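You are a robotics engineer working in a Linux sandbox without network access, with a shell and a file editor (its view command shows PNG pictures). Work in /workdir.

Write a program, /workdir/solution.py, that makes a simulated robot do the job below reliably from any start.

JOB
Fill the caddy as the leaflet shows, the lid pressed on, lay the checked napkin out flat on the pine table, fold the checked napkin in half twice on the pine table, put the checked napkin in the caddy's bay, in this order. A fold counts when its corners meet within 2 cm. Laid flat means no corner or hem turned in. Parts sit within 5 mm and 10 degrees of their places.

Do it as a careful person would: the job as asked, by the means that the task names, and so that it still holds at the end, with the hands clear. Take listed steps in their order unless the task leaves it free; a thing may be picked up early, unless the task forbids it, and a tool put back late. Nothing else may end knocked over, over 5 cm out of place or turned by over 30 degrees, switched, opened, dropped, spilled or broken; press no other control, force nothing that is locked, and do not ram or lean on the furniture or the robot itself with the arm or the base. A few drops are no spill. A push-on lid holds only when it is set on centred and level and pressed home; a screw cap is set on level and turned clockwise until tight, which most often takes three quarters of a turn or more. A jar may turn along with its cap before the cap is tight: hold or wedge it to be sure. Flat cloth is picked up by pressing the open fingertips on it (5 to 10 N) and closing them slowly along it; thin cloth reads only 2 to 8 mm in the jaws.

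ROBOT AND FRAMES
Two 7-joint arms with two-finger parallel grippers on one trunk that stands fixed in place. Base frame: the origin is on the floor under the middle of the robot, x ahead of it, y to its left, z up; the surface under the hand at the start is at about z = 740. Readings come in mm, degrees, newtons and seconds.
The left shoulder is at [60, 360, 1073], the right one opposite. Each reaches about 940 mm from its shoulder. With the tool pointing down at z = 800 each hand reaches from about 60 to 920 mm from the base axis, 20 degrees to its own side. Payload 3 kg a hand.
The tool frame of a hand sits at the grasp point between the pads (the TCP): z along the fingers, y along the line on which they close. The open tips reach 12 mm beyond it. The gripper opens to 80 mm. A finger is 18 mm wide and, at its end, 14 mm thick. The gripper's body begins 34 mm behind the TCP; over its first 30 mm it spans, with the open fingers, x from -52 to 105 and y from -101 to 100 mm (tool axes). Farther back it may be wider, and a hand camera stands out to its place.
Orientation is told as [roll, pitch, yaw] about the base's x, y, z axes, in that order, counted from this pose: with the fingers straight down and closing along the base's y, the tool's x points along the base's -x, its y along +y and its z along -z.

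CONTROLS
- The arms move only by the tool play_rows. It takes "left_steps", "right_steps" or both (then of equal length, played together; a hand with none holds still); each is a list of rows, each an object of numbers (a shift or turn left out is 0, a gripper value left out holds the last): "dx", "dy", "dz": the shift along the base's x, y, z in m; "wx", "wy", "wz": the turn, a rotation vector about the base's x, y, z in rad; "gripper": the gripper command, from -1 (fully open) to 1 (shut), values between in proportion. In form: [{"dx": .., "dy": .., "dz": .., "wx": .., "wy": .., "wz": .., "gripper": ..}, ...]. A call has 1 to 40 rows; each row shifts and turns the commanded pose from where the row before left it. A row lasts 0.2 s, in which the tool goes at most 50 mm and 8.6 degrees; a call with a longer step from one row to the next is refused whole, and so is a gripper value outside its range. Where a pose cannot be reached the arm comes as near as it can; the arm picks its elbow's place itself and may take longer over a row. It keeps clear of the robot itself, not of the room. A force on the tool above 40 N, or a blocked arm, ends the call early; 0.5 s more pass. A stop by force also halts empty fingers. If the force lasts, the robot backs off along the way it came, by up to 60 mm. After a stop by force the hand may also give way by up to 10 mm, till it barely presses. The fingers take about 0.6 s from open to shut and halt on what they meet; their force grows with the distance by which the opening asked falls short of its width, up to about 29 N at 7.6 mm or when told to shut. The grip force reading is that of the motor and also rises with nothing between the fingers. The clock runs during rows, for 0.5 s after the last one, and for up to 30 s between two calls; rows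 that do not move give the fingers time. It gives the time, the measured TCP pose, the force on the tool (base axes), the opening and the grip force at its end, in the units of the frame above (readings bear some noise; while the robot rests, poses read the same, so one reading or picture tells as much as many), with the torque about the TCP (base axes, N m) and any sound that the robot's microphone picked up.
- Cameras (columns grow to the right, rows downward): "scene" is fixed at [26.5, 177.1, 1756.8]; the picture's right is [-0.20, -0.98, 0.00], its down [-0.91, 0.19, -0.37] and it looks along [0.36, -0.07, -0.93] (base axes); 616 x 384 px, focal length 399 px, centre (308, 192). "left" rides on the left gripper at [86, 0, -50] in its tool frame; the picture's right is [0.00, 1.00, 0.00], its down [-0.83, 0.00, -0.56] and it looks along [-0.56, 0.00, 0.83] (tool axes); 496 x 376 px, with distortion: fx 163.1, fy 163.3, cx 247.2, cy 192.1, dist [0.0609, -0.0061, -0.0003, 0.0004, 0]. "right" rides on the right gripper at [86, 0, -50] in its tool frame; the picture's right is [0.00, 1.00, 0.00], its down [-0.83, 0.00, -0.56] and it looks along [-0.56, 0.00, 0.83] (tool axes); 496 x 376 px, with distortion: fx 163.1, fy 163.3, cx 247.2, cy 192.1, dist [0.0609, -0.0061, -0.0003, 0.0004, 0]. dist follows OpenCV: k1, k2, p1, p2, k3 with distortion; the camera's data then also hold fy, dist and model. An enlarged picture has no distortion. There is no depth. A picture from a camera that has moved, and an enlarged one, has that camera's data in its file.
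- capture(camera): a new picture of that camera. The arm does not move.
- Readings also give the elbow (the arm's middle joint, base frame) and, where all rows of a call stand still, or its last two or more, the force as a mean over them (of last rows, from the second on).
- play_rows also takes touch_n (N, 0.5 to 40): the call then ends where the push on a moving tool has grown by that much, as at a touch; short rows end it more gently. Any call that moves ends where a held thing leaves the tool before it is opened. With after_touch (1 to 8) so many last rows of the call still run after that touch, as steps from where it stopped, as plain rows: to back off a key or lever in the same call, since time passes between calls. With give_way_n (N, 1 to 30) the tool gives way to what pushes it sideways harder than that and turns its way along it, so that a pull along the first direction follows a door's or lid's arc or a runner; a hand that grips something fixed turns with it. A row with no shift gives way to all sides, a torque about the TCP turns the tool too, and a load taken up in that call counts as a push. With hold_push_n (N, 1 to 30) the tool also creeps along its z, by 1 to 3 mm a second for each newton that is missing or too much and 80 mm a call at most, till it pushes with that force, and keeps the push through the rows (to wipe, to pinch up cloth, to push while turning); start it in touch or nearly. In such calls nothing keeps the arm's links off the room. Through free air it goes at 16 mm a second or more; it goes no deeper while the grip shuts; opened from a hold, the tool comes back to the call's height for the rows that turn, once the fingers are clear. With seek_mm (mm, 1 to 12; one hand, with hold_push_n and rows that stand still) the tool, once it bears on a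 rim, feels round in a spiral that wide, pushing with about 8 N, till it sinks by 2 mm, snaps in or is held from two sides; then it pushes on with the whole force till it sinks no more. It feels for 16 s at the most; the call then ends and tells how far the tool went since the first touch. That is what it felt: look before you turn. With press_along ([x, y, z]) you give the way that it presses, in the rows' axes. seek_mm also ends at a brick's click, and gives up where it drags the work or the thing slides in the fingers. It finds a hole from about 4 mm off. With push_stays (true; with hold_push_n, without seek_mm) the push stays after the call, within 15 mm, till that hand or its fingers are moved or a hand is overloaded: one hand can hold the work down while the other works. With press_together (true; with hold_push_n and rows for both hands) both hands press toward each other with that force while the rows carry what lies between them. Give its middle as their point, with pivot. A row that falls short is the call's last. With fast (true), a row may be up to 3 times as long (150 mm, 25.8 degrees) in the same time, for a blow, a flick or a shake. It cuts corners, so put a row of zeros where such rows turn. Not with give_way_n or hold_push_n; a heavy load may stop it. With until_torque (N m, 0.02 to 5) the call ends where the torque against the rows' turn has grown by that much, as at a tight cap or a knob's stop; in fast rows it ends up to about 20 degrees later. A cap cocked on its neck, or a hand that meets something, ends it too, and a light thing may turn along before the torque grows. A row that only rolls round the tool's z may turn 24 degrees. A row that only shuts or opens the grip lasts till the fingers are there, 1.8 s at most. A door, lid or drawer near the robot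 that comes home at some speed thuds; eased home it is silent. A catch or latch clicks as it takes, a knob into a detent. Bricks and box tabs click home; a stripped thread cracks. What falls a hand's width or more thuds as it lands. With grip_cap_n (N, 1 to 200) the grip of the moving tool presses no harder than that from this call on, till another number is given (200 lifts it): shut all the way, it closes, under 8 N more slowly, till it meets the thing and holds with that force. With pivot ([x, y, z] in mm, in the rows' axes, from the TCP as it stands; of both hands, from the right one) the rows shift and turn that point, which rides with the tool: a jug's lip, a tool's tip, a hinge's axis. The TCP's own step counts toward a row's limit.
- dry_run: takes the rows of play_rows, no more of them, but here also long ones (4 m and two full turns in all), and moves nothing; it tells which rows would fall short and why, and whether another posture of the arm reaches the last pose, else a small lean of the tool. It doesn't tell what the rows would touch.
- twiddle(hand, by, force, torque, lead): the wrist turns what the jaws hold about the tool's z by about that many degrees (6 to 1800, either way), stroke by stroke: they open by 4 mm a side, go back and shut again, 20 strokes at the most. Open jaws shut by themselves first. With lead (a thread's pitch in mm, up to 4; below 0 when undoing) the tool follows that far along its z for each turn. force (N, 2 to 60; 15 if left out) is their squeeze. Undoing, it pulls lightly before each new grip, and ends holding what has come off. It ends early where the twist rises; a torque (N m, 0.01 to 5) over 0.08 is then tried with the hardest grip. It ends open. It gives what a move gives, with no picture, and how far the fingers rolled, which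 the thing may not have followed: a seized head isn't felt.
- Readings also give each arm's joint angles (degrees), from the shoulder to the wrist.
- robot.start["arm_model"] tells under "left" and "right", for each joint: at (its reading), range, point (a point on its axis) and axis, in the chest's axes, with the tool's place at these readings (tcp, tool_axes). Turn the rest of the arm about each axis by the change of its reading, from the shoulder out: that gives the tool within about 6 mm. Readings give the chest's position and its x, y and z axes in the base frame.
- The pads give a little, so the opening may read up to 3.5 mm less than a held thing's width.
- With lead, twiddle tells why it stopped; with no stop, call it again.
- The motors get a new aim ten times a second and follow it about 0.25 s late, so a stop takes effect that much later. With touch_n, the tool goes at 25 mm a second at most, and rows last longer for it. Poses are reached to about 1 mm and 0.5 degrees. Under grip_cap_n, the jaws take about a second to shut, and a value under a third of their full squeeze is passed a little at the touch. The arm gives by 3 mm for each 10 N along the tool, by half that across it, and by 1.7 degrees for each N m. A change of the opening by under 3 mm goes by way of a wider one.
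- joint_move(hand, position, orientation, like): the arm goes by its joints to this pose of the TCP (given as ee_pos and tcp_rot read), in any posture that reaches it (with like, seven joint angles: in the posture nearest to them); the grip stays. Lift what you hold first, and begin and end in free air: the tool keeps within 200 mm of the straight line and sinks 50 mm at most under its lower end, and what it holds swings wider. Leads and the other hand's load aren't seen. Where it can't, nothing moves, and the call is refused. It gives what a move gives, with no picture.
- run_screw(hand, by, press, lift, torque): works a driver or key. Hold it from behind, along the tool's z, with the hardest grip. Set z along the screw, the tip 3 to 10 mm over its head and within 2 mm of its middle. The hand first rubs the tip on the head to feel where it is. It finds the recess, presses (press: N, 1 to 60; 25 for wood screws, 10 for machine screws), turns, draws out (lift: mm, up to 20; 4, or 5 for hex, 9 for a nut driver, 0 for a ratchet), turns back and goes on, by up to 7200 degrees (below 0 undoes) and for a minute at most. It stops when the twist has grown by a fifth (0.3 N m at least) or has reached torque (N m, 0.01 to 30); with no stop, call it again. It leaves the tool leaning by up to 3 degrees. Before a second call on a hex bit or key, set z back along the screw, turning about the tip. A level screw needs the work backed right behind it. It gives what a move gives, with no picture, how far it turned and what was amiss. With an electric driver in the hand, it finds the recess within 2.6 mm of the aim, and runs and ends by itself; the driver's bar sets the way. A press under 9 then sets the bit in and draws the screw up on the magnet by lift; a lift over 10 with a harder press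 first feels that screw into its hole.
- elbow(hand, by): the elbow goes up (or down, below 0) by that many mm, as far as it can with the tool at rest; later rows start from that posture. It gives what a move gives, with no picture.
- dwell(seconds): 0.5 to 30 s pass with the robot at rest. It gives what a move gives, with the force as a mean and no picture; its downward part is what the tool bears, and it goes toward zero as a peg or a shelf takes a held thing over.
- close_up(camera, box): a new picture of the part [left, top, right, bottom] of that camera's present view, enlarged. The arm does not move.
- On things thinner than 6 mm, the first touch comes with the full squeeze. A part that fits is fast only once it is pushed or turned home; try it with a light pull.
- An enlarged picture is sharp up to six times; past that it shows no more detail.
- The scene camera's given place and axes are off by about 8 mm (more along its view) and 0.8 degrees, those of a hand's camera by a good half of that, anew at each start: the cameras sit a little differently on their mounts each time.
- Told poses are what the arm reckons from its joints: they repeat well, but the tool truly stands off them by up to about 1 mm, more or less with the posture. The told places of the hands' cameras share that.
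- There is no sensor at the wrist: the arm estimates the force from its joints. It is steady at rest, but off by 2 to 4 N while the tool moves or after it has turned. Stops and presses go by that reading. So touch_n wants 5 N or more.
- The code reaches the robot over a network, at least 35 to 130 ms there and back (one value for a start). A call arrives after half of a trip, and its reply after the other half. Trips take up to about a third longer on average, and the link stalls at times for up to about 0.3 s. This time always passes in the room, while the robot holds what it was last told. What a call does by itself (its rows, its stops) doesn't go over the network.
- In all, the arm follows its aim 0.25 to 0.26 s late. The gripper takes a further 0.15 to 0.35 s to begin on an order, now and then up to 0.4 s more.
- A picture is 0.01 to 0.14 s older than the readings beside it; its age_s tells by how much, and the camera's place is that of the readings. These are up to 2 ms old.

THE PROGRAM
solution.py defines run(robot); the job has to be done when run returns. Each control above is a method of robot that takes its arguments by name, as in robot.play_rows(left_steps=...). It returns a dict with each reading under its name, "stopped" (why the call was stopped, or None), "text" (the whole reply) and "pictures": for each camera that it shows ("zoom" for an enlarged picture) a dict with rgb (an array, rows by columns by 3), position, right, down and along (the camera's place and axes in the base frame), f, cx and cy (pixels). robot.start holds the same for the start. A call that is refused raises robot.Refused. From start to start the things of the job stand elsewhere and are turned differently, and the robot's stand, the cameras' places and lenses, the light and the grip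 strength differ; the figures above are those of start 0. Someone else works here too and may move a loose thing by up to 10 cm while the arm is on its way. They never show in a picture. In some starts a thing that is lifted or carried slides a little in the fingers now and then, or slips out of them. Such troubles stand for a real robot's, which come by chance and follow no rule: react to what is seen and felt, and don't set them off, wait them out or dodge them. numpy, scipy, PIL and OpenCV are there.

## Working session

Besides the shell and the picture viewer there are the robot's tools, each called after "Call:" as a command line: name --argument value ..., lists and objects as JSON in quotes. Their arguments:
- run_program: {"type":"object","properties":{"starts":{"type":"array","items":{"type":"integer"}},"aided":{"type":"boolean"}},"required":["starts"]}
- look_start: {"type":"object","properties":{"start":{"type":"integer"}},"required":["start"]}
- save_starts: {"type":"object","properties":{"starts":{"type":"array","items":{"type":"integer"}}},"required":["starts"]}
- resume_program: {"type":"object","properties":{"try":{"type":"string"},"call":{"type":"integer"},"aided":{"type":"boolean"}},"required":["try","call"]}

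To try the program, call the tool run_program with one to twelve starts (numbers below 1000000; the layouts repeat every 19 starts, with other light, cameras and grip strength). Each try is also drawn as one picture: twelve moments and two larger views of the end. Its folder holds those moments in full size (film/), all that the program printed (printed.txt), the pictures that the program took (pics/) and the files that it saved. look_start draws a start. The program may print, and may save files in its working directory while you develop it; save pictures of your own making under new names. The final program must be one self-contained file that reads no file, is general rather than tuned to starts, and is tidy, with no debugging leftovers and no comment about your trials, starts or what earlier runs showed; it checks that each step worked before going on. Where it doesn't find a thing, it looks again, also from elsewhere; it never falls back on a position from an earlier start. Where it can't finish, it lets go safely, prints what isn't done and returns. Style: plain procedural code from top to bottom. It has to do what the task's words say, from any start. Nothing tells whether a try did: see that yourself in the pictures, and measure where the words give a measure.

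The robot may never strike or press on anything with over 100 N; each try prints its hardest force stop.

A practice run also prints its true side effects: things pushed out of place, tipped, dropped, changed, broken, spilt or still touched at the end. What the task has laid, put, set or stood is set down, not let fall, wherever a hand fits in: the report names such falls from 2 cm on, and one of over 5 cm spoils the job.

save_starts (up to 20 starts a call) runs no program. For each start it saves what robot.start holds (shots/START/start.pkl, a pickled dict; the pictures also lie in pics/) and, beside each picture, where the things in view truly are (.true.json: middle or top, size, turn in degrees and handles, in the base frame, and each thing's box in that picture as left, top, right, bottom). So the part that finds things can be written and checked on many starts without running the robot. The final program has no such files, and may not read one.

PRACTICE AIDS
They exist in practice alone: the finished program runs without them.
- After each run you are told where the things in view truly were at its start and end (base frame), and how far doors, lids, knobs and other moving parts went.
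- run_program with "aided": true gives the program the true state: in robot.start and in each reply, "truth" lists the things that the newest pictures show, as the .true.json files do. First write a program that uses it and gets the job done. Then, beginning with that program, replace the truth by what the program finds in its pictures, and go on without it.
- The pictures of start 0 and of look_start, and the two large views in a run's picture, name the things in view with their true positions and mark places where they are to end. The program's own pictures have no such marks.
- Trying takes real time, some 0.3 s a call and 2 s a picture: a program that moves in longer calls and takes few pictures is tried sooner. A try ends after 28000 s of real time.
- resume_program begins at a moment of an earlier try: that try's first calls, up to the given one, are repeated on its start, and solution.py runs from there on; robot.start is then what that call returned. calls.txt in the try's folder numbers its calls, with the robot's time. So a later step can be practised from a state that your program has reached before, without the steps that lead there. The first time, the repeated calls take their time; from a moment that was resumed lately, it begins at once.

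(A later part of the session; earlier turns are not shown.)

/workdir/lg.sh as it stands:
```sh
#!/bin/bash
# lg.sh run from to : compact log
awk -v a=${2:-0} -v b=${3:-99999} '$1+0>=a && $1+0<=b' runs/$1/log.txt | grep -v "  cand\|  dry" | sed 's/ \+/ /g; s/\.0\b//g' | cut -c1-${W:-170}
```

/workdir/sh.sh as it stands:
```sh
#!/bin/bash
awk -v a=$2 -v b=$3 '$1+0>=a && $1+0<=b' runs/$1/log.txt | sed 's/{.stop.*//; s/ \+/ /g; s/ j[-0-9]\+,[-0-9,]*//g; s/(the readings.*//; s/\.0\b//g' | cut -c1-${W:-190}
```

View /workdir/v/a.png

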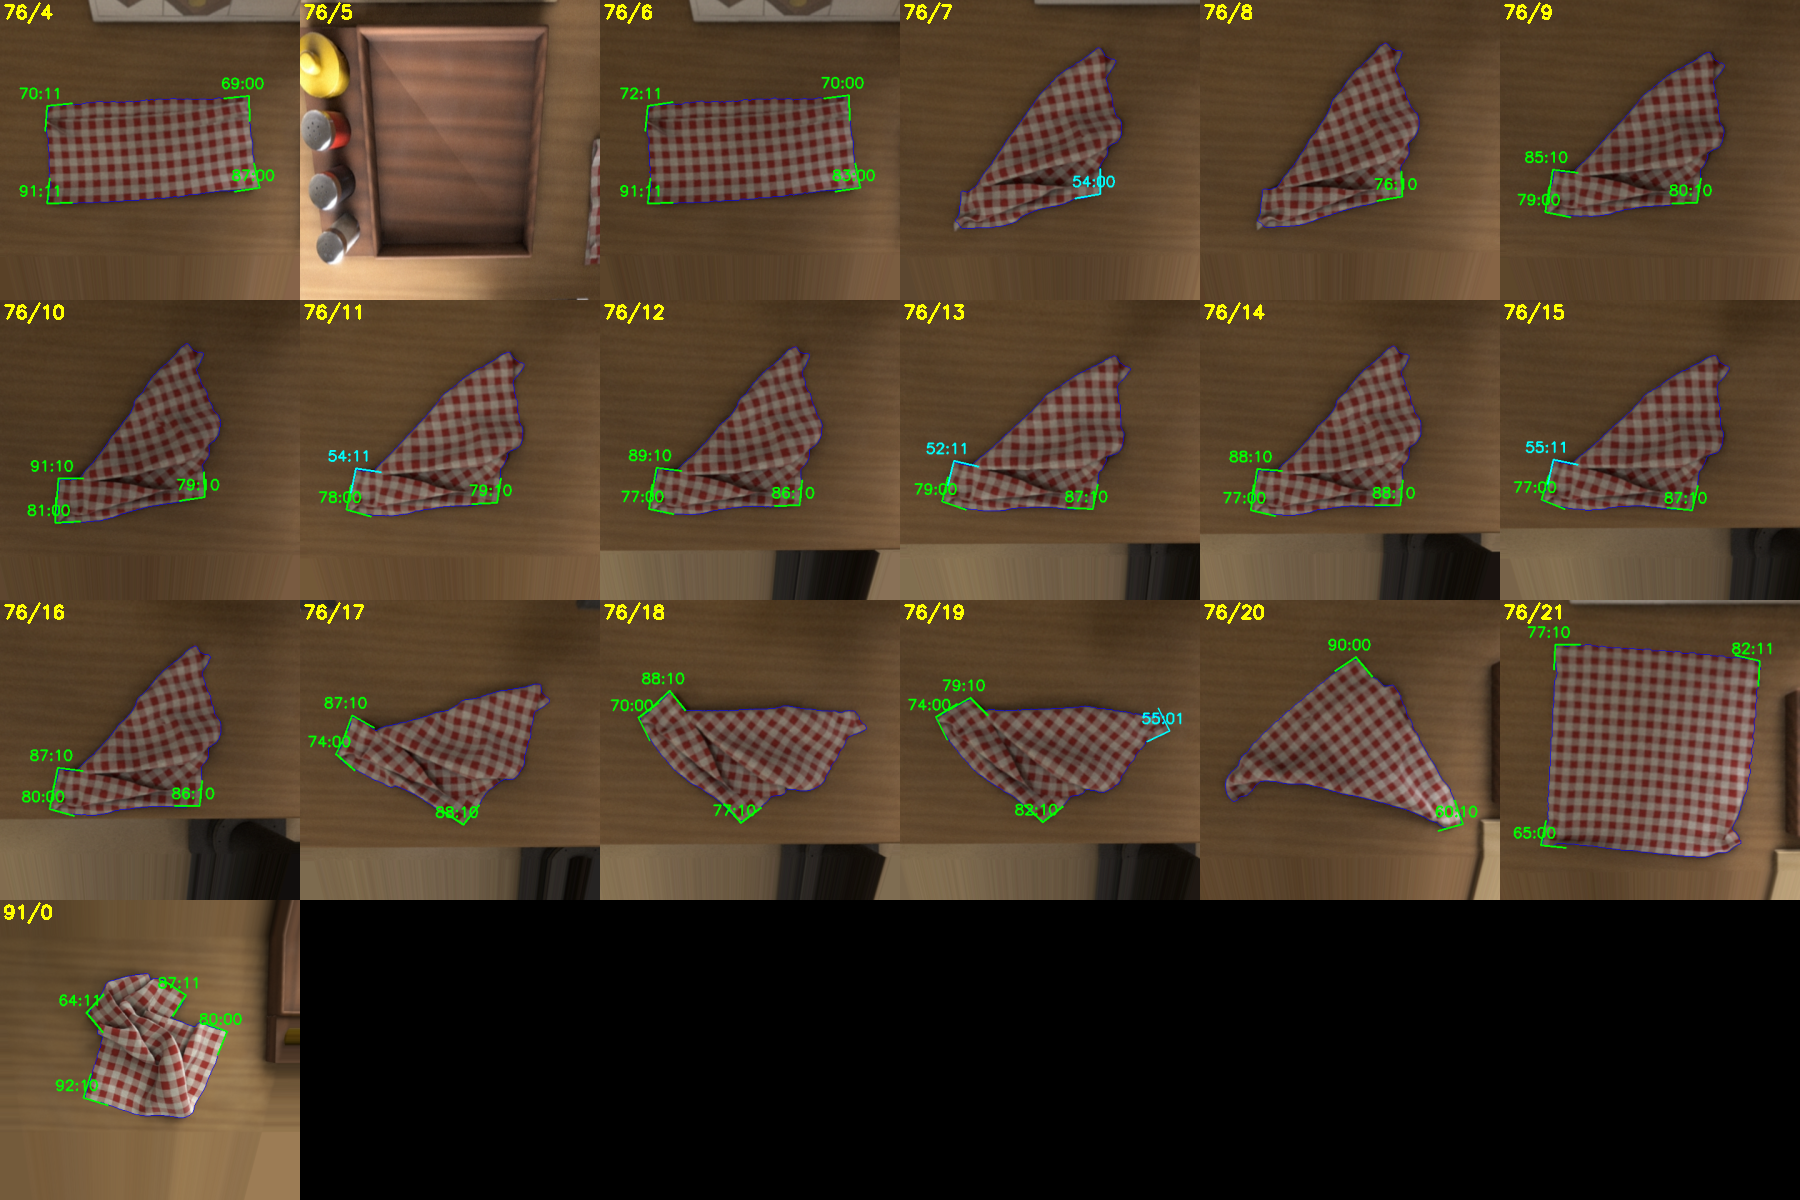

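```bash
cd /workdir; cat f/60_fill.py
```

```text
# ---------------------------------------------------------------- filling the caddy

PARTS = (*SHAKERS, 'pot', 'lid')
WELL_FLOOR = TABLE + 6
LID_OVERLAP = 8.0
GRIP_HEIGHT = dict.fromkeys(SHAKERS, 50.0) | {'pot': 37.0, 'lid': 27.0}
GRIP_WIDTH = dict.fromkeys(SHAKERS, 32.0) | {'pot': 42.0, 'lid': 15.0}


def wells_middle():
    return at_height(from_frame([WELLS['pot'][0], 0.0], state['caddy']), WELL_TOP)


def free_wells():
    return tuple(name for name in WELLS if name not in state['placed'])


def seat(name):
    """Where the part's base belongs."""
    if name == 'lid':
        return seat('pot') + (HEIGHT['pot'] - LID_OVERLAP) * UP
    return at_height(from_frame(WELLS[name][:2], state['caddy']), WELL_FLOOR)


def known_parts():
    return state['loose'] | {name: (seat(name), UP) for name in state['placed']}


def find_caddy(hand):
    """Look for the caddy from above, from one place after another."""
    for eye in ((460, -110, 1100), (460, 130, 1100), (460, -330, 1100), (640, -110, 1110)):
        turned = tool(0 if hand == 'right' else -40, 20 if eye[0] < 600 else 0)
        go(way_to(hand, eye - turned @ CAMERA_ON_TOOL, turned))
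        caddy, match = spot_caddy(wide_view(hand), free_wells())
        log('spot caddy', caddy, match)  #D
        if match > 0.38:
            state['caddy'] = caddy
            return
    raise GiveUp('the caddy was not found')


def calibrate(hand):
    """See the wells from three sides, and fit both the caddy's place and how the camera sits on its mount."""
    make_room_for(hand)
    sides = {'right': ((-55, 330, 22), (10, 170, 12), (95, 220, 25)), 'left': ((-45, 330, 32), (5, 220, 35), (55, 260, 40))}
    for attempt in range(3):
        if attempt or 'caddy' not in state:
            find_caddy(hand)
        middle, views = wells_middle(), []
        for swing, distance, slant in sides[hand]:
            go(way_to(hand, *viewpoint(hand, middle, bearing(hand, middle) + swing, distance, slant), 80))
            views.append(close_view(hand, middle, 125))
        guesses = [spot_caddy(view, free_wells(), state['caddy'])[0] for view in views]
        caddy, share = fit_caddy(views, guesses, free_wells(), calibrate=True)
        log('calibrated', hand, caddy, share, state['mount'][hand])  #D
        keep('cal', views=views)  #D
        if share > 0.4:
            state['caddy'], state['wood'][hand] = caddy, wood_colour(views, caddy)
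            return
        state['mount'][hand] = np.zeros(6)
    raise GiveUp(f'the {hand} camera could not be set right on the caddy')


def confirm_caddy(hand, guess):
    """Refine the caddy's place from where the hand is; tells whether it is about there."""
    view = close_view(hand, at_height(from_frame([WELLS['pot'][0], 0.0], guess), WELL_TOP), 130)
    caddy, share = fit_caddy([view], [guess], free_wells())
    log('confirm', caddy - state['caddy'], share)  #D
    keep('re', views=[view])  #D
    if share > 0.3:
        state['caddy'] = caddy
    return share > 0.3


def refind_caddy(hand):
    """Look at the caddy from above, and find it anew if it has been moved."""
    for swing in (0, 40, -40):
        middle = (at_height(state['caddy'], WELL_TOP) + wells_middle()) / 2
        go(way_to(hand, *viewpoint(hand, middle, bearing(hand, middle) + swing, 330, 22), clear=TABLE + 160))
        if confirm_caddy(hand, state['caddy']) or confirm_caddy(hand, spot_caddy(wide_view(hand), free_wells(), state['caddy'])[0]):
            return
    raise GiveUp('the caddy was not found again')


def survey(thorough, shun):
    """Find the parts that are not yet in the caddy, from a row of places, or two rows if thorough."""
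    hand, views = 'right', []
    make_room_for(hand)
    if thorough:
        refind_caddy(hand)
    middle = state['caddy'][:2]
    for reach_out, pitch in ((60, 5), (-160, 15))[not thorough:]:
        for side in sorted((-190, 0, 190), key=lambda side: side * (middle[1] - position(hand)[1])):
            eye = np.array([max(middle[0] + reach_out, 340), middle[1] + side, 1080])
            go(way_to(hand, eye - tool(0, pitch) @ CAMERA_ON_TOOL, tool(0, pitch), 80))
            views += [as_view(call('close_up', camera=hand, box=box)['pictures']['zoom'], hand)
                      for box in ([0, 20, 290, 240], [206, 20, 496, 240])]
    keep('survey', views=views)  #D
    state['survey'] = views
    state['loose'] = spot_parts(views, [name for name in PARTS if name not in state['placed']], middle,
                                [seat(name) for name in state['placed']] + shun)
    for name, pose in state['loose'].items(): log('survey', name, *pose)  #D


def is_part(views, name, base, axis, least, sunk=0.0):
    """Whether the views show this part at this pose, rather than nothing or another shaker."""
    scores = {other: part_scores(views, other, base[None], axis[None], 2.0, sunk)[0]
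              for other in (SHAKERS if name in SHAKERS else [name])}
    log('   is', name, np.array(list(scores.values())))  #D
    return scores[name] > max(least, max(scores.values()) - 0.1) and base[2] > TABLE - 5


def inspect(hand, name, base, axis):
    """Look at a part closely from two sides; gives the views and the part's pose."""
    middle, views = middle_of(name, base, axis), []
    facing, now = bearing(hand, middle), heading(orientation(hand)[:, 1]) - 90
    for swing in sorted((-40, 40), key=lambda swing: abs(wrap(facing + swing - now))):
        go(way_to(hand, *viewpoint(hand, middle, facing + swing, 215, 33), 80))
        views.append(close_view(hand, middle, 62))
    fits = part_candidates(views, name, floor_grid(middle[:2] - 48, middle[:2] + 49, 4.0))
    base, axis, _ = max(fits + [fit_part(views, name, base, axis, 5.0, 1.5)],
                        key=lambda fit: fit[2] - 0.003 * np.linalg.norm(middle_of(name, *fit[:2]) - middle))
    base, axis, _ = fit_part(views, name, base, axis, 2.5, 0.6)
    log('inspect', name, base, axis, _)  #D
    keep('insp', views=views, name=name, base=base, axis=axis)  #D
    return views, base, axis


def hand_points(gap):
    """Points on the fingers, and points under the gripper's body, in the tool's axes."""
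    fingers = [(x, side * (gap / 2 + out * (14 + (12 - z) / 4)), z)
               for x in (-9, 0, 9) for side in (-1, 1) for out in (0, 0.5, 1) for z in (12, 0, -12, -24)]
    body = [(x, y, z) for x in np.linspace(-52, 105, 12) for y in np.linspace(-101, 101, 15) for z in (-34, -64)]
    return np.array(fingers), np.array(body)


def clearance(points, ignore=()):
    """The least distance from these points to the table, the caddy and the parts."""
    local = to_frame(points, state['caddy'])
    wall = np.abs((np.abs(local - BAY) - 107.5).max(1)) - 3.5
    block = np.maximum((np.abs(local) - CADDY_HALF).max(1), local[:, 0] + 75)
    gaps = [points[:, 2] - TABLE, np.maximum(wall, points[:, 2] - TABLE - 30), np.maximum(block, points[:, 2] - WELL_TOP)]
    for name, (base, axis) in known_parts().items():
        if name not in ignore:
            rise = (points - base) @ axis
            away = np.linalg.norm(points - base - rise[:, None] * axis, axis=1)
            gaps.append(np.maximum(away - CYLINDER[name][0], np.abs(rise - HEIGHT[name] / 2) - HEIGHT[name] / 2))
    return np.min(gaps)


def cloth_under(points):
    """The share of these places that the survey shows covered by the napkin's red checks."""
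    layers = [(view, *sample(view, project(view, at_height(points, TABLE + 20)[None]))) for view in state['survey']]
    return min((likeness(colour, view['hand'])['red'].mean() for view, colour, inside in layers if inside.all()), default=0.0)


def grip_point(name, base, axis, turned):
    """Where the tool takes the part; one that lies is taken a little above its axis."""
    return base + GRIP_HEIGHT[name] * axis - turned[:, 2] * (4 if axis[2] < 0.6 else 0)


def holds_for(hand, name, base, axis, lean=None):
    """Clear ways to hold the part at this pose, the easiest first: (cost, place, orientation).

    The lean is the angle between the tool and the part's axis, about the line on which the fingers close;
    it is given for a part that is already held."""
    leans = [lean] if lean is not None else (75, 70, 80) if axis[2] < 0.6 else (0, 10, -10, 20, -20)
    along_axis = Rotation.align_vectors([axis], [UP])[0].as_matrix()
    fingers, body = hand_points(GRIP_WIDTH[name] + (22 if lean is None else 10))
    holds = []
    for angle in leans:
        for yaw in range(0, 360, 5 if axis[2] < 0.6 else 10):
            turned = along_axis @ tool(yaw, angle)
            place = grip_point(name, base, axis, turned)
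            spots = place + np.concatenate([fingers, body]) @ turned.T
            room = clearance(spots, {name})
            if room > 1 and turned[2, 2] < -0.15:
                ease = abs(wrap(heading(turned[:, 1]) - 90 - bearing(hand, place)))
                holds.append((2 * reach_strain(hand, place, turned) + 1.5 * abs(angle - leans[0]) + 0.1 * ease
                              + 4 * max(0, 12 - room) + 60 * cloth_under(spots[:len(fingers)]), place, turned))
    return sorted((hold for hold in holds if hold[0] < 200), key=lambda hold: hold[0])


def reachable_hold(hand, holds):
    for cost, place, turned in holds[:40]:
        if in_reach(way_to(hand, place + 70 * UP, turned) + [{hand: (place - 4 * UP,)}]):
            log('   hold', hand, cost, turned[:, 2])  #D
            return turned
    return None


def hands_for(name):
    """The hands that have a clear hold on the part: the right one first, unless the left has it clearly easier."""
    holds = {hand: holds_for(hand, name, *state['loose'][name]) for hand in HANDS}
    return sorted((hand for hand in HANDS if holds[hand]), key=lambda hand: holds[hand][0][0] + 20 * (hand == 'left'))


def grips(hand, name):
    return abs(opening(hand) - GRIP_WIDTH[name] + 0.5) < 4


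def pick_part(hand, name):
    """Take the part from where it was seen; tells whether the hand holds it."""
    make_room_for(hand)
    views, base, axis = inspect(hand, name, *state['loose'].pop(name))
    turned = reachable_hold(hand, holds_for(hand, name, base, axis)) if is_part(views, name, base, axis, 0.45) else None
    if turned is None:
        return False
    gap, back = GRIP_WIDTH[name] + 22, -turned[:, 2]
    if not travel(hand, grip_point(name, base, axis, turned) + 48 * back, turned, 80):
        return False
    views.append(close_view(hand, middle_of(name, base, axis), 50))
    keep('fin', views=views, name=name, base=base, axis=axis)  #D
    log('   still', part_scores(views[-1:], name, base[None], axis[None], 2.5)[0])  #D
    if part_scores(views[-1:], name, base[None], axis[None], 2.5)[0] < 0.35:
        return False
    base, axis, _ = fit_pose(views, name, base, axis, 1.5, 0.0 if axis[2] > 0.9999 else 2.0, 0.6)
    log('final', name, base, axis, _)  #D
    state['near'] = min(state['near'], middle_of(name, base, axis)[0])
    place = grip_point(name, base, axis, turned)
    go([{hand: (None, None, gap)}, {hand: (place + 28 * back, turned)}], step=12)
    move(hand, place, turned, touch_n=8)
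    if np.linalg.norm(position(hand) - place) < 6:
        set_gap([hand], 0)
        if grips(hand, name):
            state['held'] = ((base - position(hand)) @ orientation(hand) * [1, 0, 1], unit(axis @ orientation(hand) * [1, 0, 1]))
            return True
        set_gap([hand], gap)
    move(hand, position(hand) + 60 * back, step=20)
    return False


def check_grip(hand, name):
    """See whether the held part has slid in the fingers, and if so note where it is now."""
    place, turned = position(hand), orientation(hand)
    base, axis = state['held']
    view = close_view(hand, place + turned @ middle_of(name, base, axis), 55)
    view.update(told=((view['told'][0] - place) @ turned, view['told'][1] @ turned), floor=-np.inf)
    before = part_scores([view], name, base[None], axis[None], 1.5)[0]
    base, axis, score = fit_pose([view], name, base, axis, np.array([2.0, 0.3, 5.0]), np.array([0.0, 4.0, 0.0]), 0.8)
    log('grip', name, before, score, base - state['held'][0], axis - state['held'][1])  #D
    keep('held', views=[view], name=name)  #D
    if score > before + 0.08 and np.linalg.norm(base - state['held'][0]) > 4:
        state['held'] = (base, axis)


def carry_height(name, start, end):
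    """How high the held part's base must be to pass over all that lies between two places."""
    way = np.linspace(start[:2], end[:2], 30)
    tops = [base[2] + HEIGHT[other] for other, (base, _) in known_parts().items()
            if np.linalg.norm(way - base[:2], axis=1).min() < 65]
    return max(tops + [TABLE + 30]) + 12


def carry(hand, name, target):
    """Bring the held part, upright, over the target; gives the tool's orientation there, or None."""
    lean = np.degrees(np.arctan2(state['held'][1][0], -state['held'][1][2]))
    turned = reachable_hold(hand, holds_for(hand, name, target, UP, lean)) if grips(hand, name) else None
    if turned is None:
        return None
    slant = max(abs(lean), np.degrees(np.arccos(min(1.0, -orientation(hand)[2, 2]))))
    height = carry_height(name, position(hand), target) + GRIP_HEIGHT[name] + 1.2 * max(0, slant - 15)
    arrived = (move(hand, at_height(position(hand), max(height, position(hand)[2])), step=20)
               and go(way_to(hand, at_height(target - turned @ state['held'][0], height), turned, clear=height), step=30))
    return turned if arrived and grips(hand, name) else None


def lower_part(hand, name, target, turned, depth):
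    """Lower the held part onto the target, which lies this deep in its hole; tells whether it got there."""
    place = target - turned @ state['held'][0]
    move(hand, place + (depth + 14) * UP, turned, step=20)
    move(hand, place + (depth + 13) * UP, turned)
    move(hand, place - 8 * UP, turned, touch_n=7)
    if depth and grips(hand, name) and position(hand)[2] > place[2] + 3.5 and 'snap' not in state['reading']['text']:
        call('play_rows', **{hand + '_steps': [row()] * 5}, press_along=[0, 0, -1], seek_mm=4, hold_push_n=25 if name == 'lid' else 10)
    log('lowered', name, position(hand) - place)  #D
    if grips(hand, name) and position(hand)[2] < place[2] + (6 if depth > LID_OVERLAP else 14):
        return True
    move(hand, position(hand) + 30 * UP, step=15)
    return False


def let_go(hand, name):
    set_gap([hand], GRIP_WIDTH[name] + 10)
    clear = position(hand) - 45 * orientation(hand)[:, 2]
    go([{hand: (clear,)}, {hand: (clear + 25 * UP, None, 80)}], step=20)


def seat_part(hand, name):
    """Carry the held part to its seat, set it in and let go; tells whether that was done."""
    for _ in range(3):
        turned = carry(hand, name, seat(name))
        if turned is None:
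            return False
        if not confirm_caddy(hand, state['caddy']):
            refind_caddy(hand)
            continue
        if name != 'lid':
            check_grip(hand, name)
        if lower_part(hand, name, seat(name), turned, LID_OVERLAP if name == 'lid' else WELL_TOP - WELL_FLOOR):
            let_go(hand, name)
            return True
    return False


def stand_aside(hand, name):
    """Stand the held part in the bay or beside the caddy, from where it can be taken afresh."""
    spots = [at_height(from_frame(BAY + (10, side), state['caddy']), WELL_FLOOR) for side in (0, 60, -60)]
    spots += [at_height(state['caddy'][:2] + way, TABLE) for way in ((0, -220), (200, 0))]
    for spot in spots:
        if all(np.linalg.norm((base - spot)[:2]) > 55 for base, _ in known_parts().values()):
            turned = carry(hand, name, spot)
            if turned is not None and lower_part(hand, name, spot, turned, 0):
                state['loose'][name] = (spot, UP)
                return let_go(hand, name)
    if grips(hand, name):
        raise GiveUp(f'no place was found for the {name}')


def press_lid(hand):
    """Press on the knob with shut fingers; tells whether the lid then stands as low as when it is home."""
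    home = seat('lid') + (HEIGHT['lid'] + 12) * UP
    turned = reachable_hold(hand, holds_for(hand, 'lid', seat('lid'), UP))
    if turned is None or not go([{hand: (home + 30 * UP, turned, 0)}, {hand: (home + 18 * UP,)}], step=20):
        return False
    if not move(hand, home - 6 * UP, touch_n=6) or state['reading']['stopped']:
        call('play_rows', **{hand + '_steps': [row()] * 8}, press_along=[0, 0, -1], hold_push_n=25)
    height = position(hand)[2] - home[2]
    log('lid height', height)  #D
    go([{hand: (home + 40 * UP,)}, {hand: (home + 70 * UP, None, 80)}], step=20)
    return abs(height) < 3.5


def sits_right(hand, name):
    """Whether the part is seen upright in its well, from where the hand is or else from two sides."""
    sunk = WELL_TOP - WELL_FLOOR
    return (is_part([close_view(hand, seat(name) + 0.7 * HEIGHT[name] * UP, 50)], name, seat(name), UP, 0.45, sunk)
            or is_part(inspect(hand, name, seat(name), UP)[0], name, seat(name), UP, 0.4, sunk))


def clear_round(name):
    """Move the nearest other loose part out of the gripper's way."""
    others = [other for other in state['loose'] if other != name and hands_for(other)]
    if others:
        other = min(others, key=lambda other: np.linalg.norm(state['loose'][other][0] - grip_point(name, *state['loose'][name], FINGERS_DOWN)))
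        hand = hands_for(other)[0]
        if pick_part(hand, other):
            stand_aside(hand, other)


def fill_caddy():
    state['near'] = state['caddy'][0] - 190
    for name in PARTS:
        shun = []
        for attempt in range(8):
            if name not in state['loose']:
                survey(attempt > 1, shun if attempt % 2 == 0 else [])
            last_seen = middle_of(name, *state['loose'].setdefault(name, (seat(name), UP)))
            hands = hands_for(name)
            if not hands:
                clear_round(name)
                continue
            hand = hands[attempt // 3 % len(hands)]
            if not pick_part(hand, name):
                shun = [last_seen]
            elif not seat_part(hand, name):
                stand_aside(hand, name)
            elif press_lid(hand) if name == 'lid' else sits_right(hand, name):
                state['placed'].append(name)
                break
        else:
            raise GiveUp(f'the {name} is not in its place in the caddy')
```

```bash
cd /workdir; W=150 ./lg.sh 048_start92 | grep -v " #[0-9]" | tail -42; ls runs/048_start88/pics | grep -E "^28[23]"
```

```text
 88.5 is pepper [0.37,0.87,0.37]
 88.5 hold right 0.01 [0,0,-1]
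 92 still 0.87
 92 final pepper [382.88,26.09,740.08] [0,0,1] 0.86
 97.9 hold right 0.36 [-0,-0,-1]
 103.1 confirm [0.11,-0.06,-0.03] 0.73
 103.1 grip pepper 0.74 0.73 [-0.61,0.04,-0.83] [0.05,0,0]
 107.8 lowered pepper [0.3,-0.11,0.48]
 110.9 is pepper [0.34,0.74,0.34]
 116.5 inspect chili [306.81,-210.97,739.91] [0,0,1] 0.93
 116.5 is chili [0.34,0.34,0.93]
 116.5 hold right 15.11 [-0.15,-0.09,-0.98]
 120 elbow right [-39,-23,82,165,43,37,-29] [24.1, -223.9, 1368.1]
 121.5 still 0.92
 121.5 final chili [306.81,-211.08,739.97] [0,0,1] 0.93
 127.3 hold right 5.68 [-0.17,-0.03,-0.99]
 131.5 confirm [-0.1,0.49,0.05] 0.84
 131.5 grip chili 0.8 0.81 [0.42,0.05,-0.22] [0.02,0,0]
 136.3 lowered chili [-0.1,-0.81,0.07]
 139.2 is chili [0.36,0.36,0.78]
 144.2 inspect pot [387,-258.91,751.58] [0,0,1] 0.91
 144.2 is pot [0.91]
 144.2 hold right 0.28 [0,0,-1]
 147.6 still 0.94
 147.6 final pot [386.99,-258.88,752.43] [0,0,1] 0.91
 153.4 hold right 38.66 [-0,-0,-1]
 161.5 survey lid [373.08,-354.69,752.1] [0,0,1]
 161.5 survey pot [398.33,-286.16,773.67] [0.47,-0.88,-0.09]
 171.1 inspect lid [373.33,-354.26,751.02] [0,0,1] 0.83
 171.1 is lid [0.84]
 171.1 hold right 11.5 [0,0,-1]
 174.6 still 0.58
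 174.6 final lid [373.36,-354.18,750.48] [0,0,1] 0.75
 180.9 hold right 0.39 [-0,-0,-1]
 189.7 lowered lid [0.16,0.45,-1.62]
 198.6 inspect pot [392.9,-310.92,758.58] [0.79,0.35,0.5] 0.67
 198.6 is pot [0.7]
 198.6 hold right 28.58 [0.24,-0.14,-0.96]
 206.8 still 0.46
 206.8 final pot [393.35,-310.95,757.79] [0.78,0.37,0.5] 0.56
 212.5 GIVEUP no place was found for the pot
 222.9 elbow right [-148,48,126,147,-40,71,15] [-73.8, -525, 1320.9]
```

```bash
cd /workdir; W=200 ./sh.sh 048_start92 147 158;  W=200 ./sh.sh 048_start92 198.6 223; ls runs/048_start88/pics | tail -3; grep -n "" runs/048_start88/calls.txt | sed -n 281,284p; ls runs/048_start92/film
```

```text
 147.6 #97 R[387,-258.6,836.3][-0.4,0,19.5] F[0.5,-0.2,0.7] g79.4 
 147.6 still 0.94
 147.6 final pot [386.99,-258.88,752.43] [0,0,1] 0.91
 149.6 #99 R[386.9,-258.9,817.6][0,-0.2,20.2] F[-0.6,0.2,1.8] g63.5 
 151.4 #100 R[386.5,-259.4,789.5][0.2,0.3,20.1] F[0.1,-0.4,-0.1] g63.5 
 153.4 #101 R[387,-259.6,789.3][0.2,0.3,20.1] F[-0.4,-2.3,-0.6] g40.9 
 153.4 hold right 38.66 [-0,-0,-1]
 155.7 #103 R[386.9,-259,858.8][0.4,0.1,19.9] F[-0.6,0.3,-4] g0 row 4 (right hand): the held thing left the tool 
 157.4 #104 R[455,-379.8,1010.2][-0.1,14.8,0.3] F[-0.3,0,-3.8] g80 
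 198.6 #133 R[380.2,-287.8,898.3][0.4,2,-31.2] F[0.2,-1.7,-0.6] g79.4 
 198.6 inspect pot [392.9,-310.92,758.58] [0.79,0.35,0.5] 0.67
 198.6 is pot [0.7]
 198.6 hold right 28.58 [0.24,-0.14,-0.96]
 206.8 #136 L[398.8,541.4,1049.3][0,-0.4,9.8] F[-0.1,0.5,1.1] g80 R[408.4,-289.8,827.9][12.3,10.6,-160.2] F[-1.1,-0.8,1.1] g79.4 
 206.8 still 0.46
 206.8 final pot [393.35,-310.95,757.79] [0.78,0.37,0.5] 0.56
 208.9 #138 L[398.8,540.3,1049.7][0,-0.4,9.8] F[0.3,-1,1.1] g80 R[414.2,-293.5,806.6][12.2,10.7,-160.9] F[-1.7,0.3,-0.6] g63.5 
 210.7 #139 R[421.5,-297.1,780.4][12.2,10.7,-160.9] F[3.3,0.9,2.7] g63.5 
 212.5 #140 R[421.7,-296.8,780][12.5,10.6,-160.8] F[2.4,1.6,0.2] g44.6 
 212.5 GIVEUP no place was found for the pot
 213.7 #141 R[421.9,-296.4,777][12.5,10.6,-160.8] F[0.4,-1.5,-0.3] g44.3 row 1 (right hand): force changed by as much as was asked 
 215.2 #142 R[421.9,-296.4,777.1][12.5,10.6,-160.8] F[-0.5,-1.6,-0.6] g64.2 
 216.6 #143 R[421.4,-296.6,850.1][12.5,10.6,-160.7] F[0.2,-1.1,0] g64.2 
 222.9 #144 R[401,-540.4,1051][0,-0.1,-10.4] F[1.6,-2.2,-0.5] g80 
 222.9 elbow right [-148,48,126,147,-40,71,15] [-73.8, -525, 1320.9]
473_zoom.png
474_zoom.json
474_zoom.png
281:281 444.1 s play_rows
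282:282 444.2 s close_up
283:283 444.3 s close_up
284:284 446.2 s play_rows
00_0s.png
01_24s.png
02_35s.png
03_61s.png
04_81s.png
05_92s.png
06_109s.png
07_124s.png
08_148s.png
09_179s.png
10_200s.png
11_224s.png
```

View /workdir/runs/048_start92/film.png

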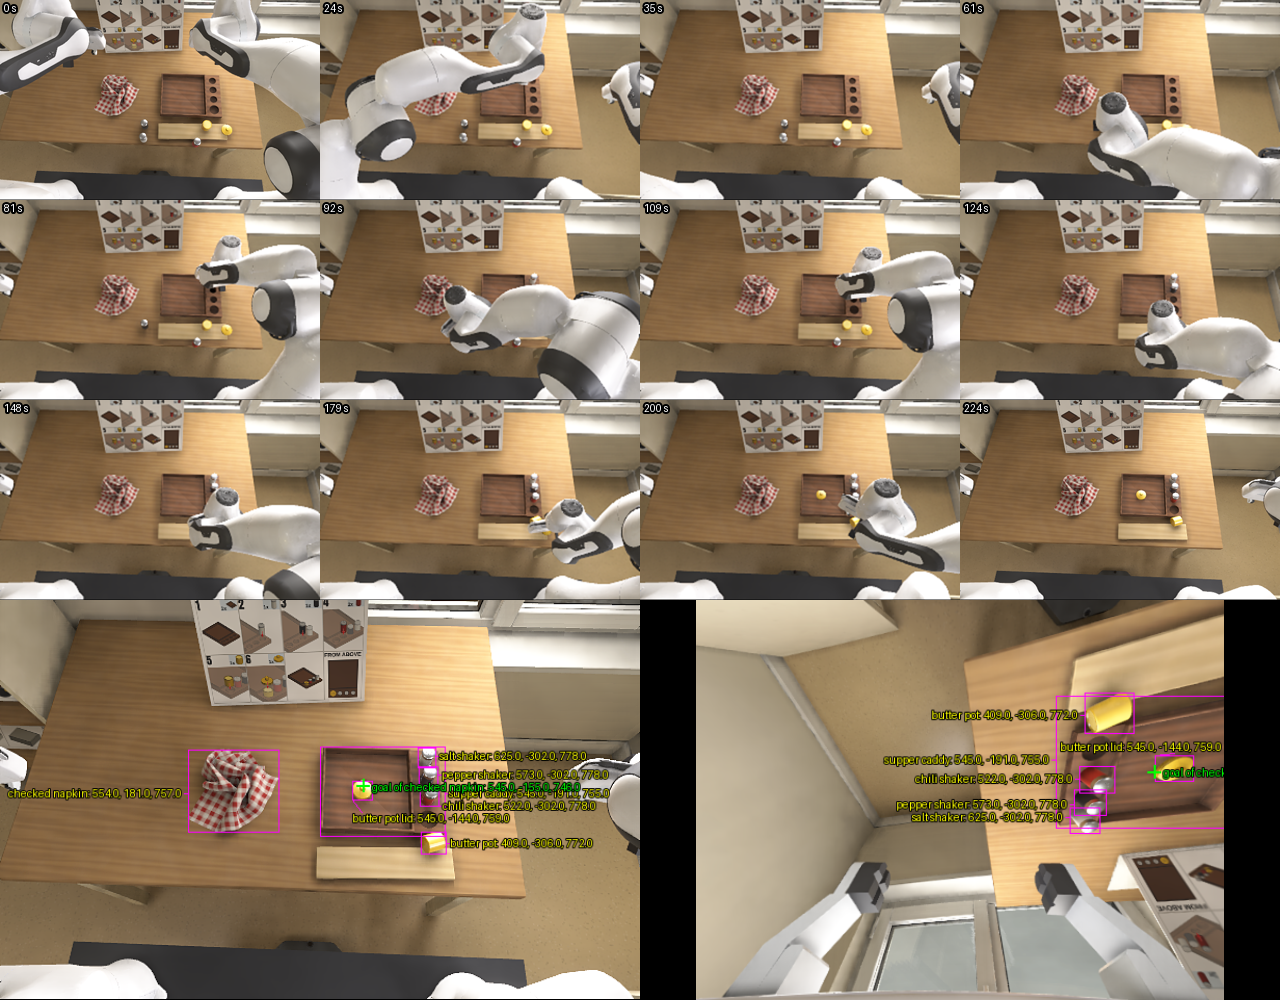

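```bash
cd /workdir; W=130 ./lg.sh 048_start86 0 420 | grep -v " #[0-9].*g[0-9. j,-]*$\|confirm\|elbow\|is \| still\| #[0-9]* *$" | sed 's/ j[-0-9,]*//' | head -70; cat f/50_parts_vis.py
```

```text
 4.2 spot caddy [540,-203.1,93] 0.61
 14.3 calibrated right [542.76,-201.43,91.95] 0.9 [-1.41,-0.59,5.83,0.05,0.17,-0]
 29 calibrated left [543.66,-201.54,91.6] 0.92 [-2.83,3.84,3.57,-0.27,0.44,-0.36]
 36.8 #18 {'left hand out of reach, approached as far as the arm can': 'row 1'}
 42.9 survey lid [339.52,-207.37,752.4] [0,0,1]
 42.9 survey pot [368.14,-399.23,739.9] [0,0,1]
 42.9 survey salt [364.55,54.61,756.34] [0.03,-1,0.01]
 42.9 survey chili [421.73,22.68,738.45] [0,0,1]
 42.9 survey pepper [310.55,-310.88,741.25] [0,0,1]
 61.2 inspect chili [421.88,22.72,739.86] [0,0,1] 0.64
 61.2 hold right 0.34 [0,0,-1]
 64.8 final chili [421.9,22.82,739.91] [0,0,1] 0.6
 70.9 hold right 0.3 [0,0,-1]
 77.9 #43 R[542.6,-155.8,796.1][0,-0.3,20] F[0.9,0.4,-0.1] g31.4 row 1 (right hand): force changed by as much as was ask
 77.9 lowered chili [0.2,-0.25,-0.18]
 85.9 inspect salt [365.46,54.65,756.8] [0.03,-1,-0] 0.78
 85.9 hold right 40.66 [0.05,0.26,-0.96]
 88.2 final salt [365.42,54.54,756.7] [0.02,-1,0.01] 0.81
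 93.9 hold right 30.77 [0,0.96,-0.27]
 102.3 grip salt 0.64 0.67 [0.95,-0.04,0.22] [0,0,0.01]
 107.2 #63 R[625.7,-313.5,804.1][0.4,74.6,-89.6] F[1.8,-0.8,0.7] g31 row 1 (right hand): force changed by as much as wa
 124.5 #64 {'the right tool went since the first touch': [0.1, 0.5, 0]}
 124.5 lowered salt [0.04,0.41,7.5]
 125.5 hold right 30.78 [0,0.96,-0.27]
 128 grip salt 0.62 0.67 [-5.79,0.16,2.67] [0,0,0.02]
 132.6 #73 R[627.2,-313.1,803.9][-0.1,74.6,-89.9] F[0.4,0,-0.7] g31 row 1 (right hand): force changed by as much as was
 149.8 #74 R[628.4,-312.5,803.8][-0.6,74.6,-90.3] F[-3.2,-2.5,8.9] g31 {'the right tool went since the first touch': [0
 149.8 lowered salt [1.06,0.51,7.1]
 150.8 hold right 30.78 [0,0.96,-0.27]
 153.2 grip salt 0.63 0.66 [-5.22,-0.2,2.96] [0,0,0.01]
 157.8 #83 R[627.4,-312.7,803.9][-0.5,74.8,-90.4] F[0.3,-0.3,0.8] g31 row 1 (right hand): force changed by as much as w
 175 #84 {'the right tool went since the first touch': [0.4, 0.3, 0]}
 175 lowered salt [0.15,-0.04,7.1]
 176.1 hold right 49.36 [-0,-0.96,-0.27]
 188.5 #91 R[487.2,-148.8,806.1][0.5,74.8,90.5] F[-0.2,0.7,0.1] g31 row 1 (right hand): force changed by as much as was 
 188.5 lowered salt [0.44,0.22,9.4]
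 199 inspect salt [486.2,-159.37,749.11] [0,0,1] 0.82
 199 hold right 0.48 [0,0,-1]
 202.7 final salt [486.16,-159.38,748.91] [0,0,1] 0.83
 208.4 hold right 0.48 [-0,-0,-1]
 210.6 #105 R[486.4,-158.9,871.5][0.2,-0.1,30.1] F[-0.9,1,0] g0 row 4 (right hand): the held thing left the tool {'s
 225.7 survey lid [339.32,-207.72,752.8] [0,0,1]
 225.7 survey pot [368.18,-399.02,740.39] [0,0,1]
 225.7 survey salt [485.75,-158.97,751.27] [0,0,1]
 225.7 survey chili [548.07,-151.4,746.53] [0,0,1]
 225.7 survey pepper [310.32,-310.66,741.38] [0,0,1]
 245.9 #127 {'right hand out of reach, approached as far as the arm can': 'row 1'}
 252.5 inspect salt [486.94,-158.89,749.3] [0,0,1] 0.83
 252.5 hold left 1.06 [0,0,-1]
 256.5 final salt [486.98,-158.87,749.54] [0,0,1] 0.83
 261.7 hold left 0.02 [0,0,-1]
 268.3 #143 L[487,-152.7,800.1][-0.1,0,-50.1] F[1,0.3,-0.9] g31.2 row 1 (left hand): force changed by as much as was ask
 268.3 lowered salt [-0.72,-0.12,3.54]
 276.9 inspect salt [486.63,-152.65,749.38] [0,0,1] 0.83
 276.9 hold left 0.02 [0,0,-1]
 280.4 final salt [486.65,-152.58,749.46] [0,0,1] 0.84
 286.3 hold left 0.02 [0,-0,-1]
 292.5 #161 L[486.9,-151.6,799.5][0,0.1,-50] F[0.3,-0.4,0.4] g31.2 row 1 (left hand): force changed by as much as was as
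 292.5 lowered salt [-0.35,0.42,3.46]
 300.6 inspect salt [487.44,-151.78,749.29] [0,0,1] 0.84
 300.6 hold left 0.01 [0,0,-1]
 304.1 final salt [487.4,-151.75,749.44] [0,0,1] 0.84
 309.6 hold left 0.02 [-0,0,-1]
 315.6 #179 L[487.7,-153.4,799.1][0,0,-49.8] F[0.4,-0.9,-0.9] g31.2 row 1 (left hand): force changed by as much as was a
 315.6 lowered salt [-0.24,-0.56,3.34]
 328.4 inspect salt [486.92,-152.78,749.05] [0,0,1] 0.82
 328.4 hold right 0.41 [0,0,-1]
 331.8 final salt [486.81,-152.68,749.16] [0,0,1] 0.83
 337.6 hold right 0.49 [-0.01,-0,-1]
 341.3 grip salt 0.71 0.74 [-5.17,0.13,1.23] [-0.01,0,0]
# ---------------------------------------------------------------- finding the parts

# A part's pose is the middle of its base and its axis. Its shape is a cylinder (radius, lower end, upper end), its
# whole height, and a ring that shows on top (radius, height): the cap's dome, the butter, the knob.
SHAKERS = ('salt', 'pepper', 'chili')
CYLINDER = dict.fromkeys(SHAKERS, (15.9, 2.0, 61.0)) | {'pot': (21.0, 1.5, 41.7), 'lid': (24.4, 0.8, 11.0)}
HEIGHT = dict.fromkeys(SHAKERS, 64.0) | {'pot': 42.0, 'lid': 27.0}
RING = dict.fromkeys(SHAKERS, (15.9, 60.5)) | {'pot': (18.0, 41.0), 'lid': (8.0, 25.0)}
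BOARD = 12.0


def dot(a, b):
    return (a * b).sum(-1, keepdims=True)


def part_outline(name, base, axis, eye, sunk=0.0):
    """For each pose, as the eye sees it: the outline and the top ring with their ways outward, and the flank."""
    radius, low, high = CYLINDER[name]
    low = max(low, sunk)
    base, axis = base[:, None], axis[:, None]
    rise = dot(eye - base, axis)
    near = eye - base - rise * axis
    away = np.sqrt(dot(near, near)) + 1e-6
    near = near / away
    side = np.cross(axis, near)
    graze = np.arccos(np.minimum(radius / away, 1))
    share = np.linspace(-0.95, 0.95, 20)[:, None]

    def spoke(angle):
        return np.cos(angle) * near + np.sin(angle) * side

    points, outward = [], []
    for height, sign in ((low, -1), (high, 1)):
        arc = spoke(np.where(sign * (rise - height) > 0, np.pi + share * (np.pi - graze), share * graze))
        points += [base + height * axis + radius * arc,
                   base + (low + (share + 1) / 2 * (high - low)) * axis + radius * spoke(sign * graze)]
        outward += [arc + sign * axis, spoke(sign * graze + 0 * share)]
    points.append(base + RING[name][1] * axis + RING[name][0] * spoke(np.pi * share))
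    outward.append(spoke(np.pi * share) - np.cos(np.pi * share) * axis)
    flank = base + radius * spoke(0.6 * graze * share) + (low + np.resize([0.15, 0.35, 0.55], (20, 1)) * (high - low)) * axis
    return np.stack(points, 1), np.stack(outward, 1), flank


def part_likeness(name, view, colour):
    like = likeness(colour, view['hand'])
    if name in SHAKERS:
        return np.maximum(like['grey'], like['red']) if name == 'chili' else like['grey']
    return np.maximum(like['yellow'], np.maximum(0.6 * like['pale'], 0.8 * like['glare']))


def part_scores(views, name, base, axis, margin, sunk=0.0):
    """How well each pose of the part agrees with the views, from 0 to 1: its edges, its top and its flank's colour."""
    shape, seen, colour, weight = np.zeros((4, len(base)))
    for view in views:
        eye = camera_pose(view)[0]
        points, outward, flank = part_outline(name, base, axis, eye, sunk)
        pixels = project(view, points)
        inner, inside = sample(view, project(view, points - margin * outward))
        if not inside.any():
            continue
        outer, _ = sample(view, project(view, points + margin * outward))
        length = np.linalg.norm(np.gradient(pixels, axis=2), axis=-1) + 1e-6
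        length[:, :4] *= 0.65 / length[:, :4].sum((1, 2), keepdims=True)
        length[:, 4] *= 0.35 / length[:, 4].sum(1, keepdims=True)
        length *= inside
        share = length.sum((1, 2))
        difference = np.stack([(inner - outer).mean(-1), *(2 * tint for tint in tints(inner - outer))], -1)
        step = np.tanh(np.linalg.norm(difference, axis=-1) / 0.35)
        contrast = part_likeness(name, view, inner) - part_likeness(name, view, outer)
        crown = (base + RING[name][1] * axis)[:, None]
        crown = crown + (points[:, 4] - crown) * np.resize([0.3, 0.75, 0.55], (20, 1)) + axis[:, None]
        top = likeness(sample(view, project(view, crown))[0], view['hand'])
        body = sample(view, project(view, flank))[0]
        like = likeness(body, view['hand'])
        if name in SHAKERS:
            contrast[:, 4] = part_likeness('salt', view, inner[:, 4]) - part_likeness('salt', view, outer[:, 4])
            beside = sample(view, project(view, points[:, :4] + 8 * outward[:, :4]))[0]
            light = ramp(body[..., 1].mean(1) - np.median(beside[..., 1], (1, 2)), -0.6, -0.2)
            red = like['red'].mean(1)
            top = top['grey'].mean(1) ** 2
            own = red if name == 'chili' else (1 - red) ** 3 * (light if name == 'salt' else 1 - light)
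        else:
            contrast[:, 4] = step[:, 4]
            top = np.maximum(top['pale' if name == 'pot' else 'yellow'], 0.9 * top['glare']).mean(1)
            own = part_likeness(name, view, body).mean(1)
        aslant = share ** 4 * ramp(dot(eye - base, axis)[:, 0] / np.linalg.norm(eye - base, axis=1), 0.97, 0.88)
        shape += (length * (0.55 * step + 0.45 * contrast)).sum((1, 2)) * (0.4 + 0.6 * top)
        seen, colour, weight = seen + share, colour + aslant * own, weight + aslant
    lowest = base[:, 2] + np.minimum(0, HEIGHT[name] * axis[:, 2]) - CYLINDER[name][0] * np.linalg.norm(axis[:, :2], axis=1)
    possible = ramp(lowest - views[0].get('floor', TABLE), -35, -3)
    return possible * shape / np.maximum(seen, min(len(views), 1.5)) * (0.4 + 0.6 * (colour + 0.07) / (weight + 0.1))


def fit_pose(views, name, base, axis, spread, lean, finest, sunk=0.0):
    """The best pose near the given one, by a search that narrows round its best tries; and its score."""
    random = np.random.default_rng(1)
    mean, scatter = np.zeros(6), np.diag(np.append(spread * np.ones(3), np.radians(lean) * np.ones(3)) ** 2)
    for margin in np.geomspace(max(0.7 * np.max(spread), finest), finest, 11):
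        tries = random.multivariate_normal(mean, scatter, 110)
        axes = axis + np.cross(tries[:, 3:], axis)
        axes /= np.sqrt(dot(axes, axes))
        bases = base + CYLINDER[name][2] * 0.7 * (axis - axes) + tries[:, :3]
        best = np.argsort(-part_scores(views, name, bases, axes, margin, sunk))[:15]
        scatter = 0.35 * scatter + 0.65 * (tries[best] - mean).T @ (tries[best] - mean) / len(best)
        mean = tries[best].mean(0)
    base, axis = bases[best].mean(0), unit(axes[best].mean(0))
    return base, axis, part_scores(views, name, base[None], axis[None], max(finest, 1.5), sunk)[0]


def fit_part(views, name, base, axis, spread, finest):
    """Like fit_pose, but a part counts as upright unless a leaning pose fits clearly better."""
    free = fit_pose(views, name, base, axis, spread, 2 * spread, finest)
    if min(axis[2], free[1][2]) < 0.7:
        return free
    level = fit_pose(views, name, base + 0.7 * CYLINDER[name][2] * (axis - UP), UP, spread, 0.0, finest)
    return free if free[1][2] < np.cos(np.radians(9)) and free[2] > level[2] + 0.02 else level


def part_candidates(views, name, grid):
    """The likeliest few poses of the part on this map, standing or lying, with their scores."""
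    radius, _, high = CYLINDER[name]

    def peaks(z, kinds, count):
        layers = [sample(view, project(view, at_height(grid, z))) for view in views]
        likes = [(likeness(colour, view['hand']), inside) for view, (colour, inside) in zip(views, layers)]
        spots = []
        for kind in kinds:
            like = sum(like[kind] * inside for like, inside in likes) / np.maximum(sum(inside for _, inside in likes), 1)
            solid = cv2.blur(like, (5, 5) if name in SHAKERS else (9, 9)) ** 2 - 0.6 * cv2.blur(like, (19, 19))
            best = (solid == cv2.dilate(solid, np.ones((3, 3)))) & (solid > 0.08)
            spots.append(grid[best][np.argsort(-solid[best])[:count // len(kinds)]])
        return (np.concatenate(spots)[:, None] + floor_grid((-4, -4), (5, 5), 4.0).reshape(-1, 2)).reshape(-1, 2)

    tops = {'pot': ('pale', 'yellow'), 'lid': ('yellow',)}.get(name, ('grey',))
    seeds = [(at_height(peaks(z + high, tops, 20), z), UP) for z in TABLE + np.array([0, BOARD, 2 * BOARD])]
    if name != 'lid':
        flanks = {'pot': ('yellow',), 'chili': ('red', 'grey')}.get(name, ('grey',))
        spots = at_height(peaks(TABLE + radius + 4, flanks, 16), TABLE + radius + 4)
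        seeds += [(spots[::2] - along * high * axis, axis) for along in (0.35, 0.7)
                  for axis in at_height(toward(np.arange(0, 360, 30)).T, 0.0)]
    bases = np.concatenate([base for base, _ in seeds])
    axes = np.concatenate([np.broadcast_to(axis, base.shape) for base, axis in seeds])
    scores = part_scores(views, name, bases, axes, 4.0) * (0.8 + 0.2 * axes[:, 2]) if len(bases) else np.zeros(1)
    fits = []
    while len(fits) < 4 and scores.max() > max([0.15] + [0.55 * fit[2] for fit in fits]):
        best = np.argmax(scores)
        fits.append(fit_part(views, name, bases[best], axes[best], 5.0, 1.5))
        scores[(np.linalg.norm(bases - bases[best], axis=1) < 30) & (axes @ axes[best] > 0.5)] = 0
    return fits


def middle_of(name, base, axis):
    return base + axis * HEIGHT[name] / 2


def spot_parts(views, names, around, taken):
    """Poses of the named parts, each place going to the part that fits it best."""
    grid = floor_grid((225, around[1] - 480), around[:2] + [280, 480], 4.0)
    fits = [(score, name, base, axis) for name in names for base, axis, score in part_candidates(views, name, grid)]
    found, taken = {}, list(taken)
    for score, name, base, axis in sorted(fits, key=lambda fit: -fit[0]):
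        middle = middle_of(name, base, axis)
        log('   cand', name, base, axis, score)  #D
        if score > 0.3 and name not in found and all(np.linalg.norm((middle - place)[:2]) > 26 for place in taken):
            found[name] = (base, axis)
            taken.append(middle)
    return found
```

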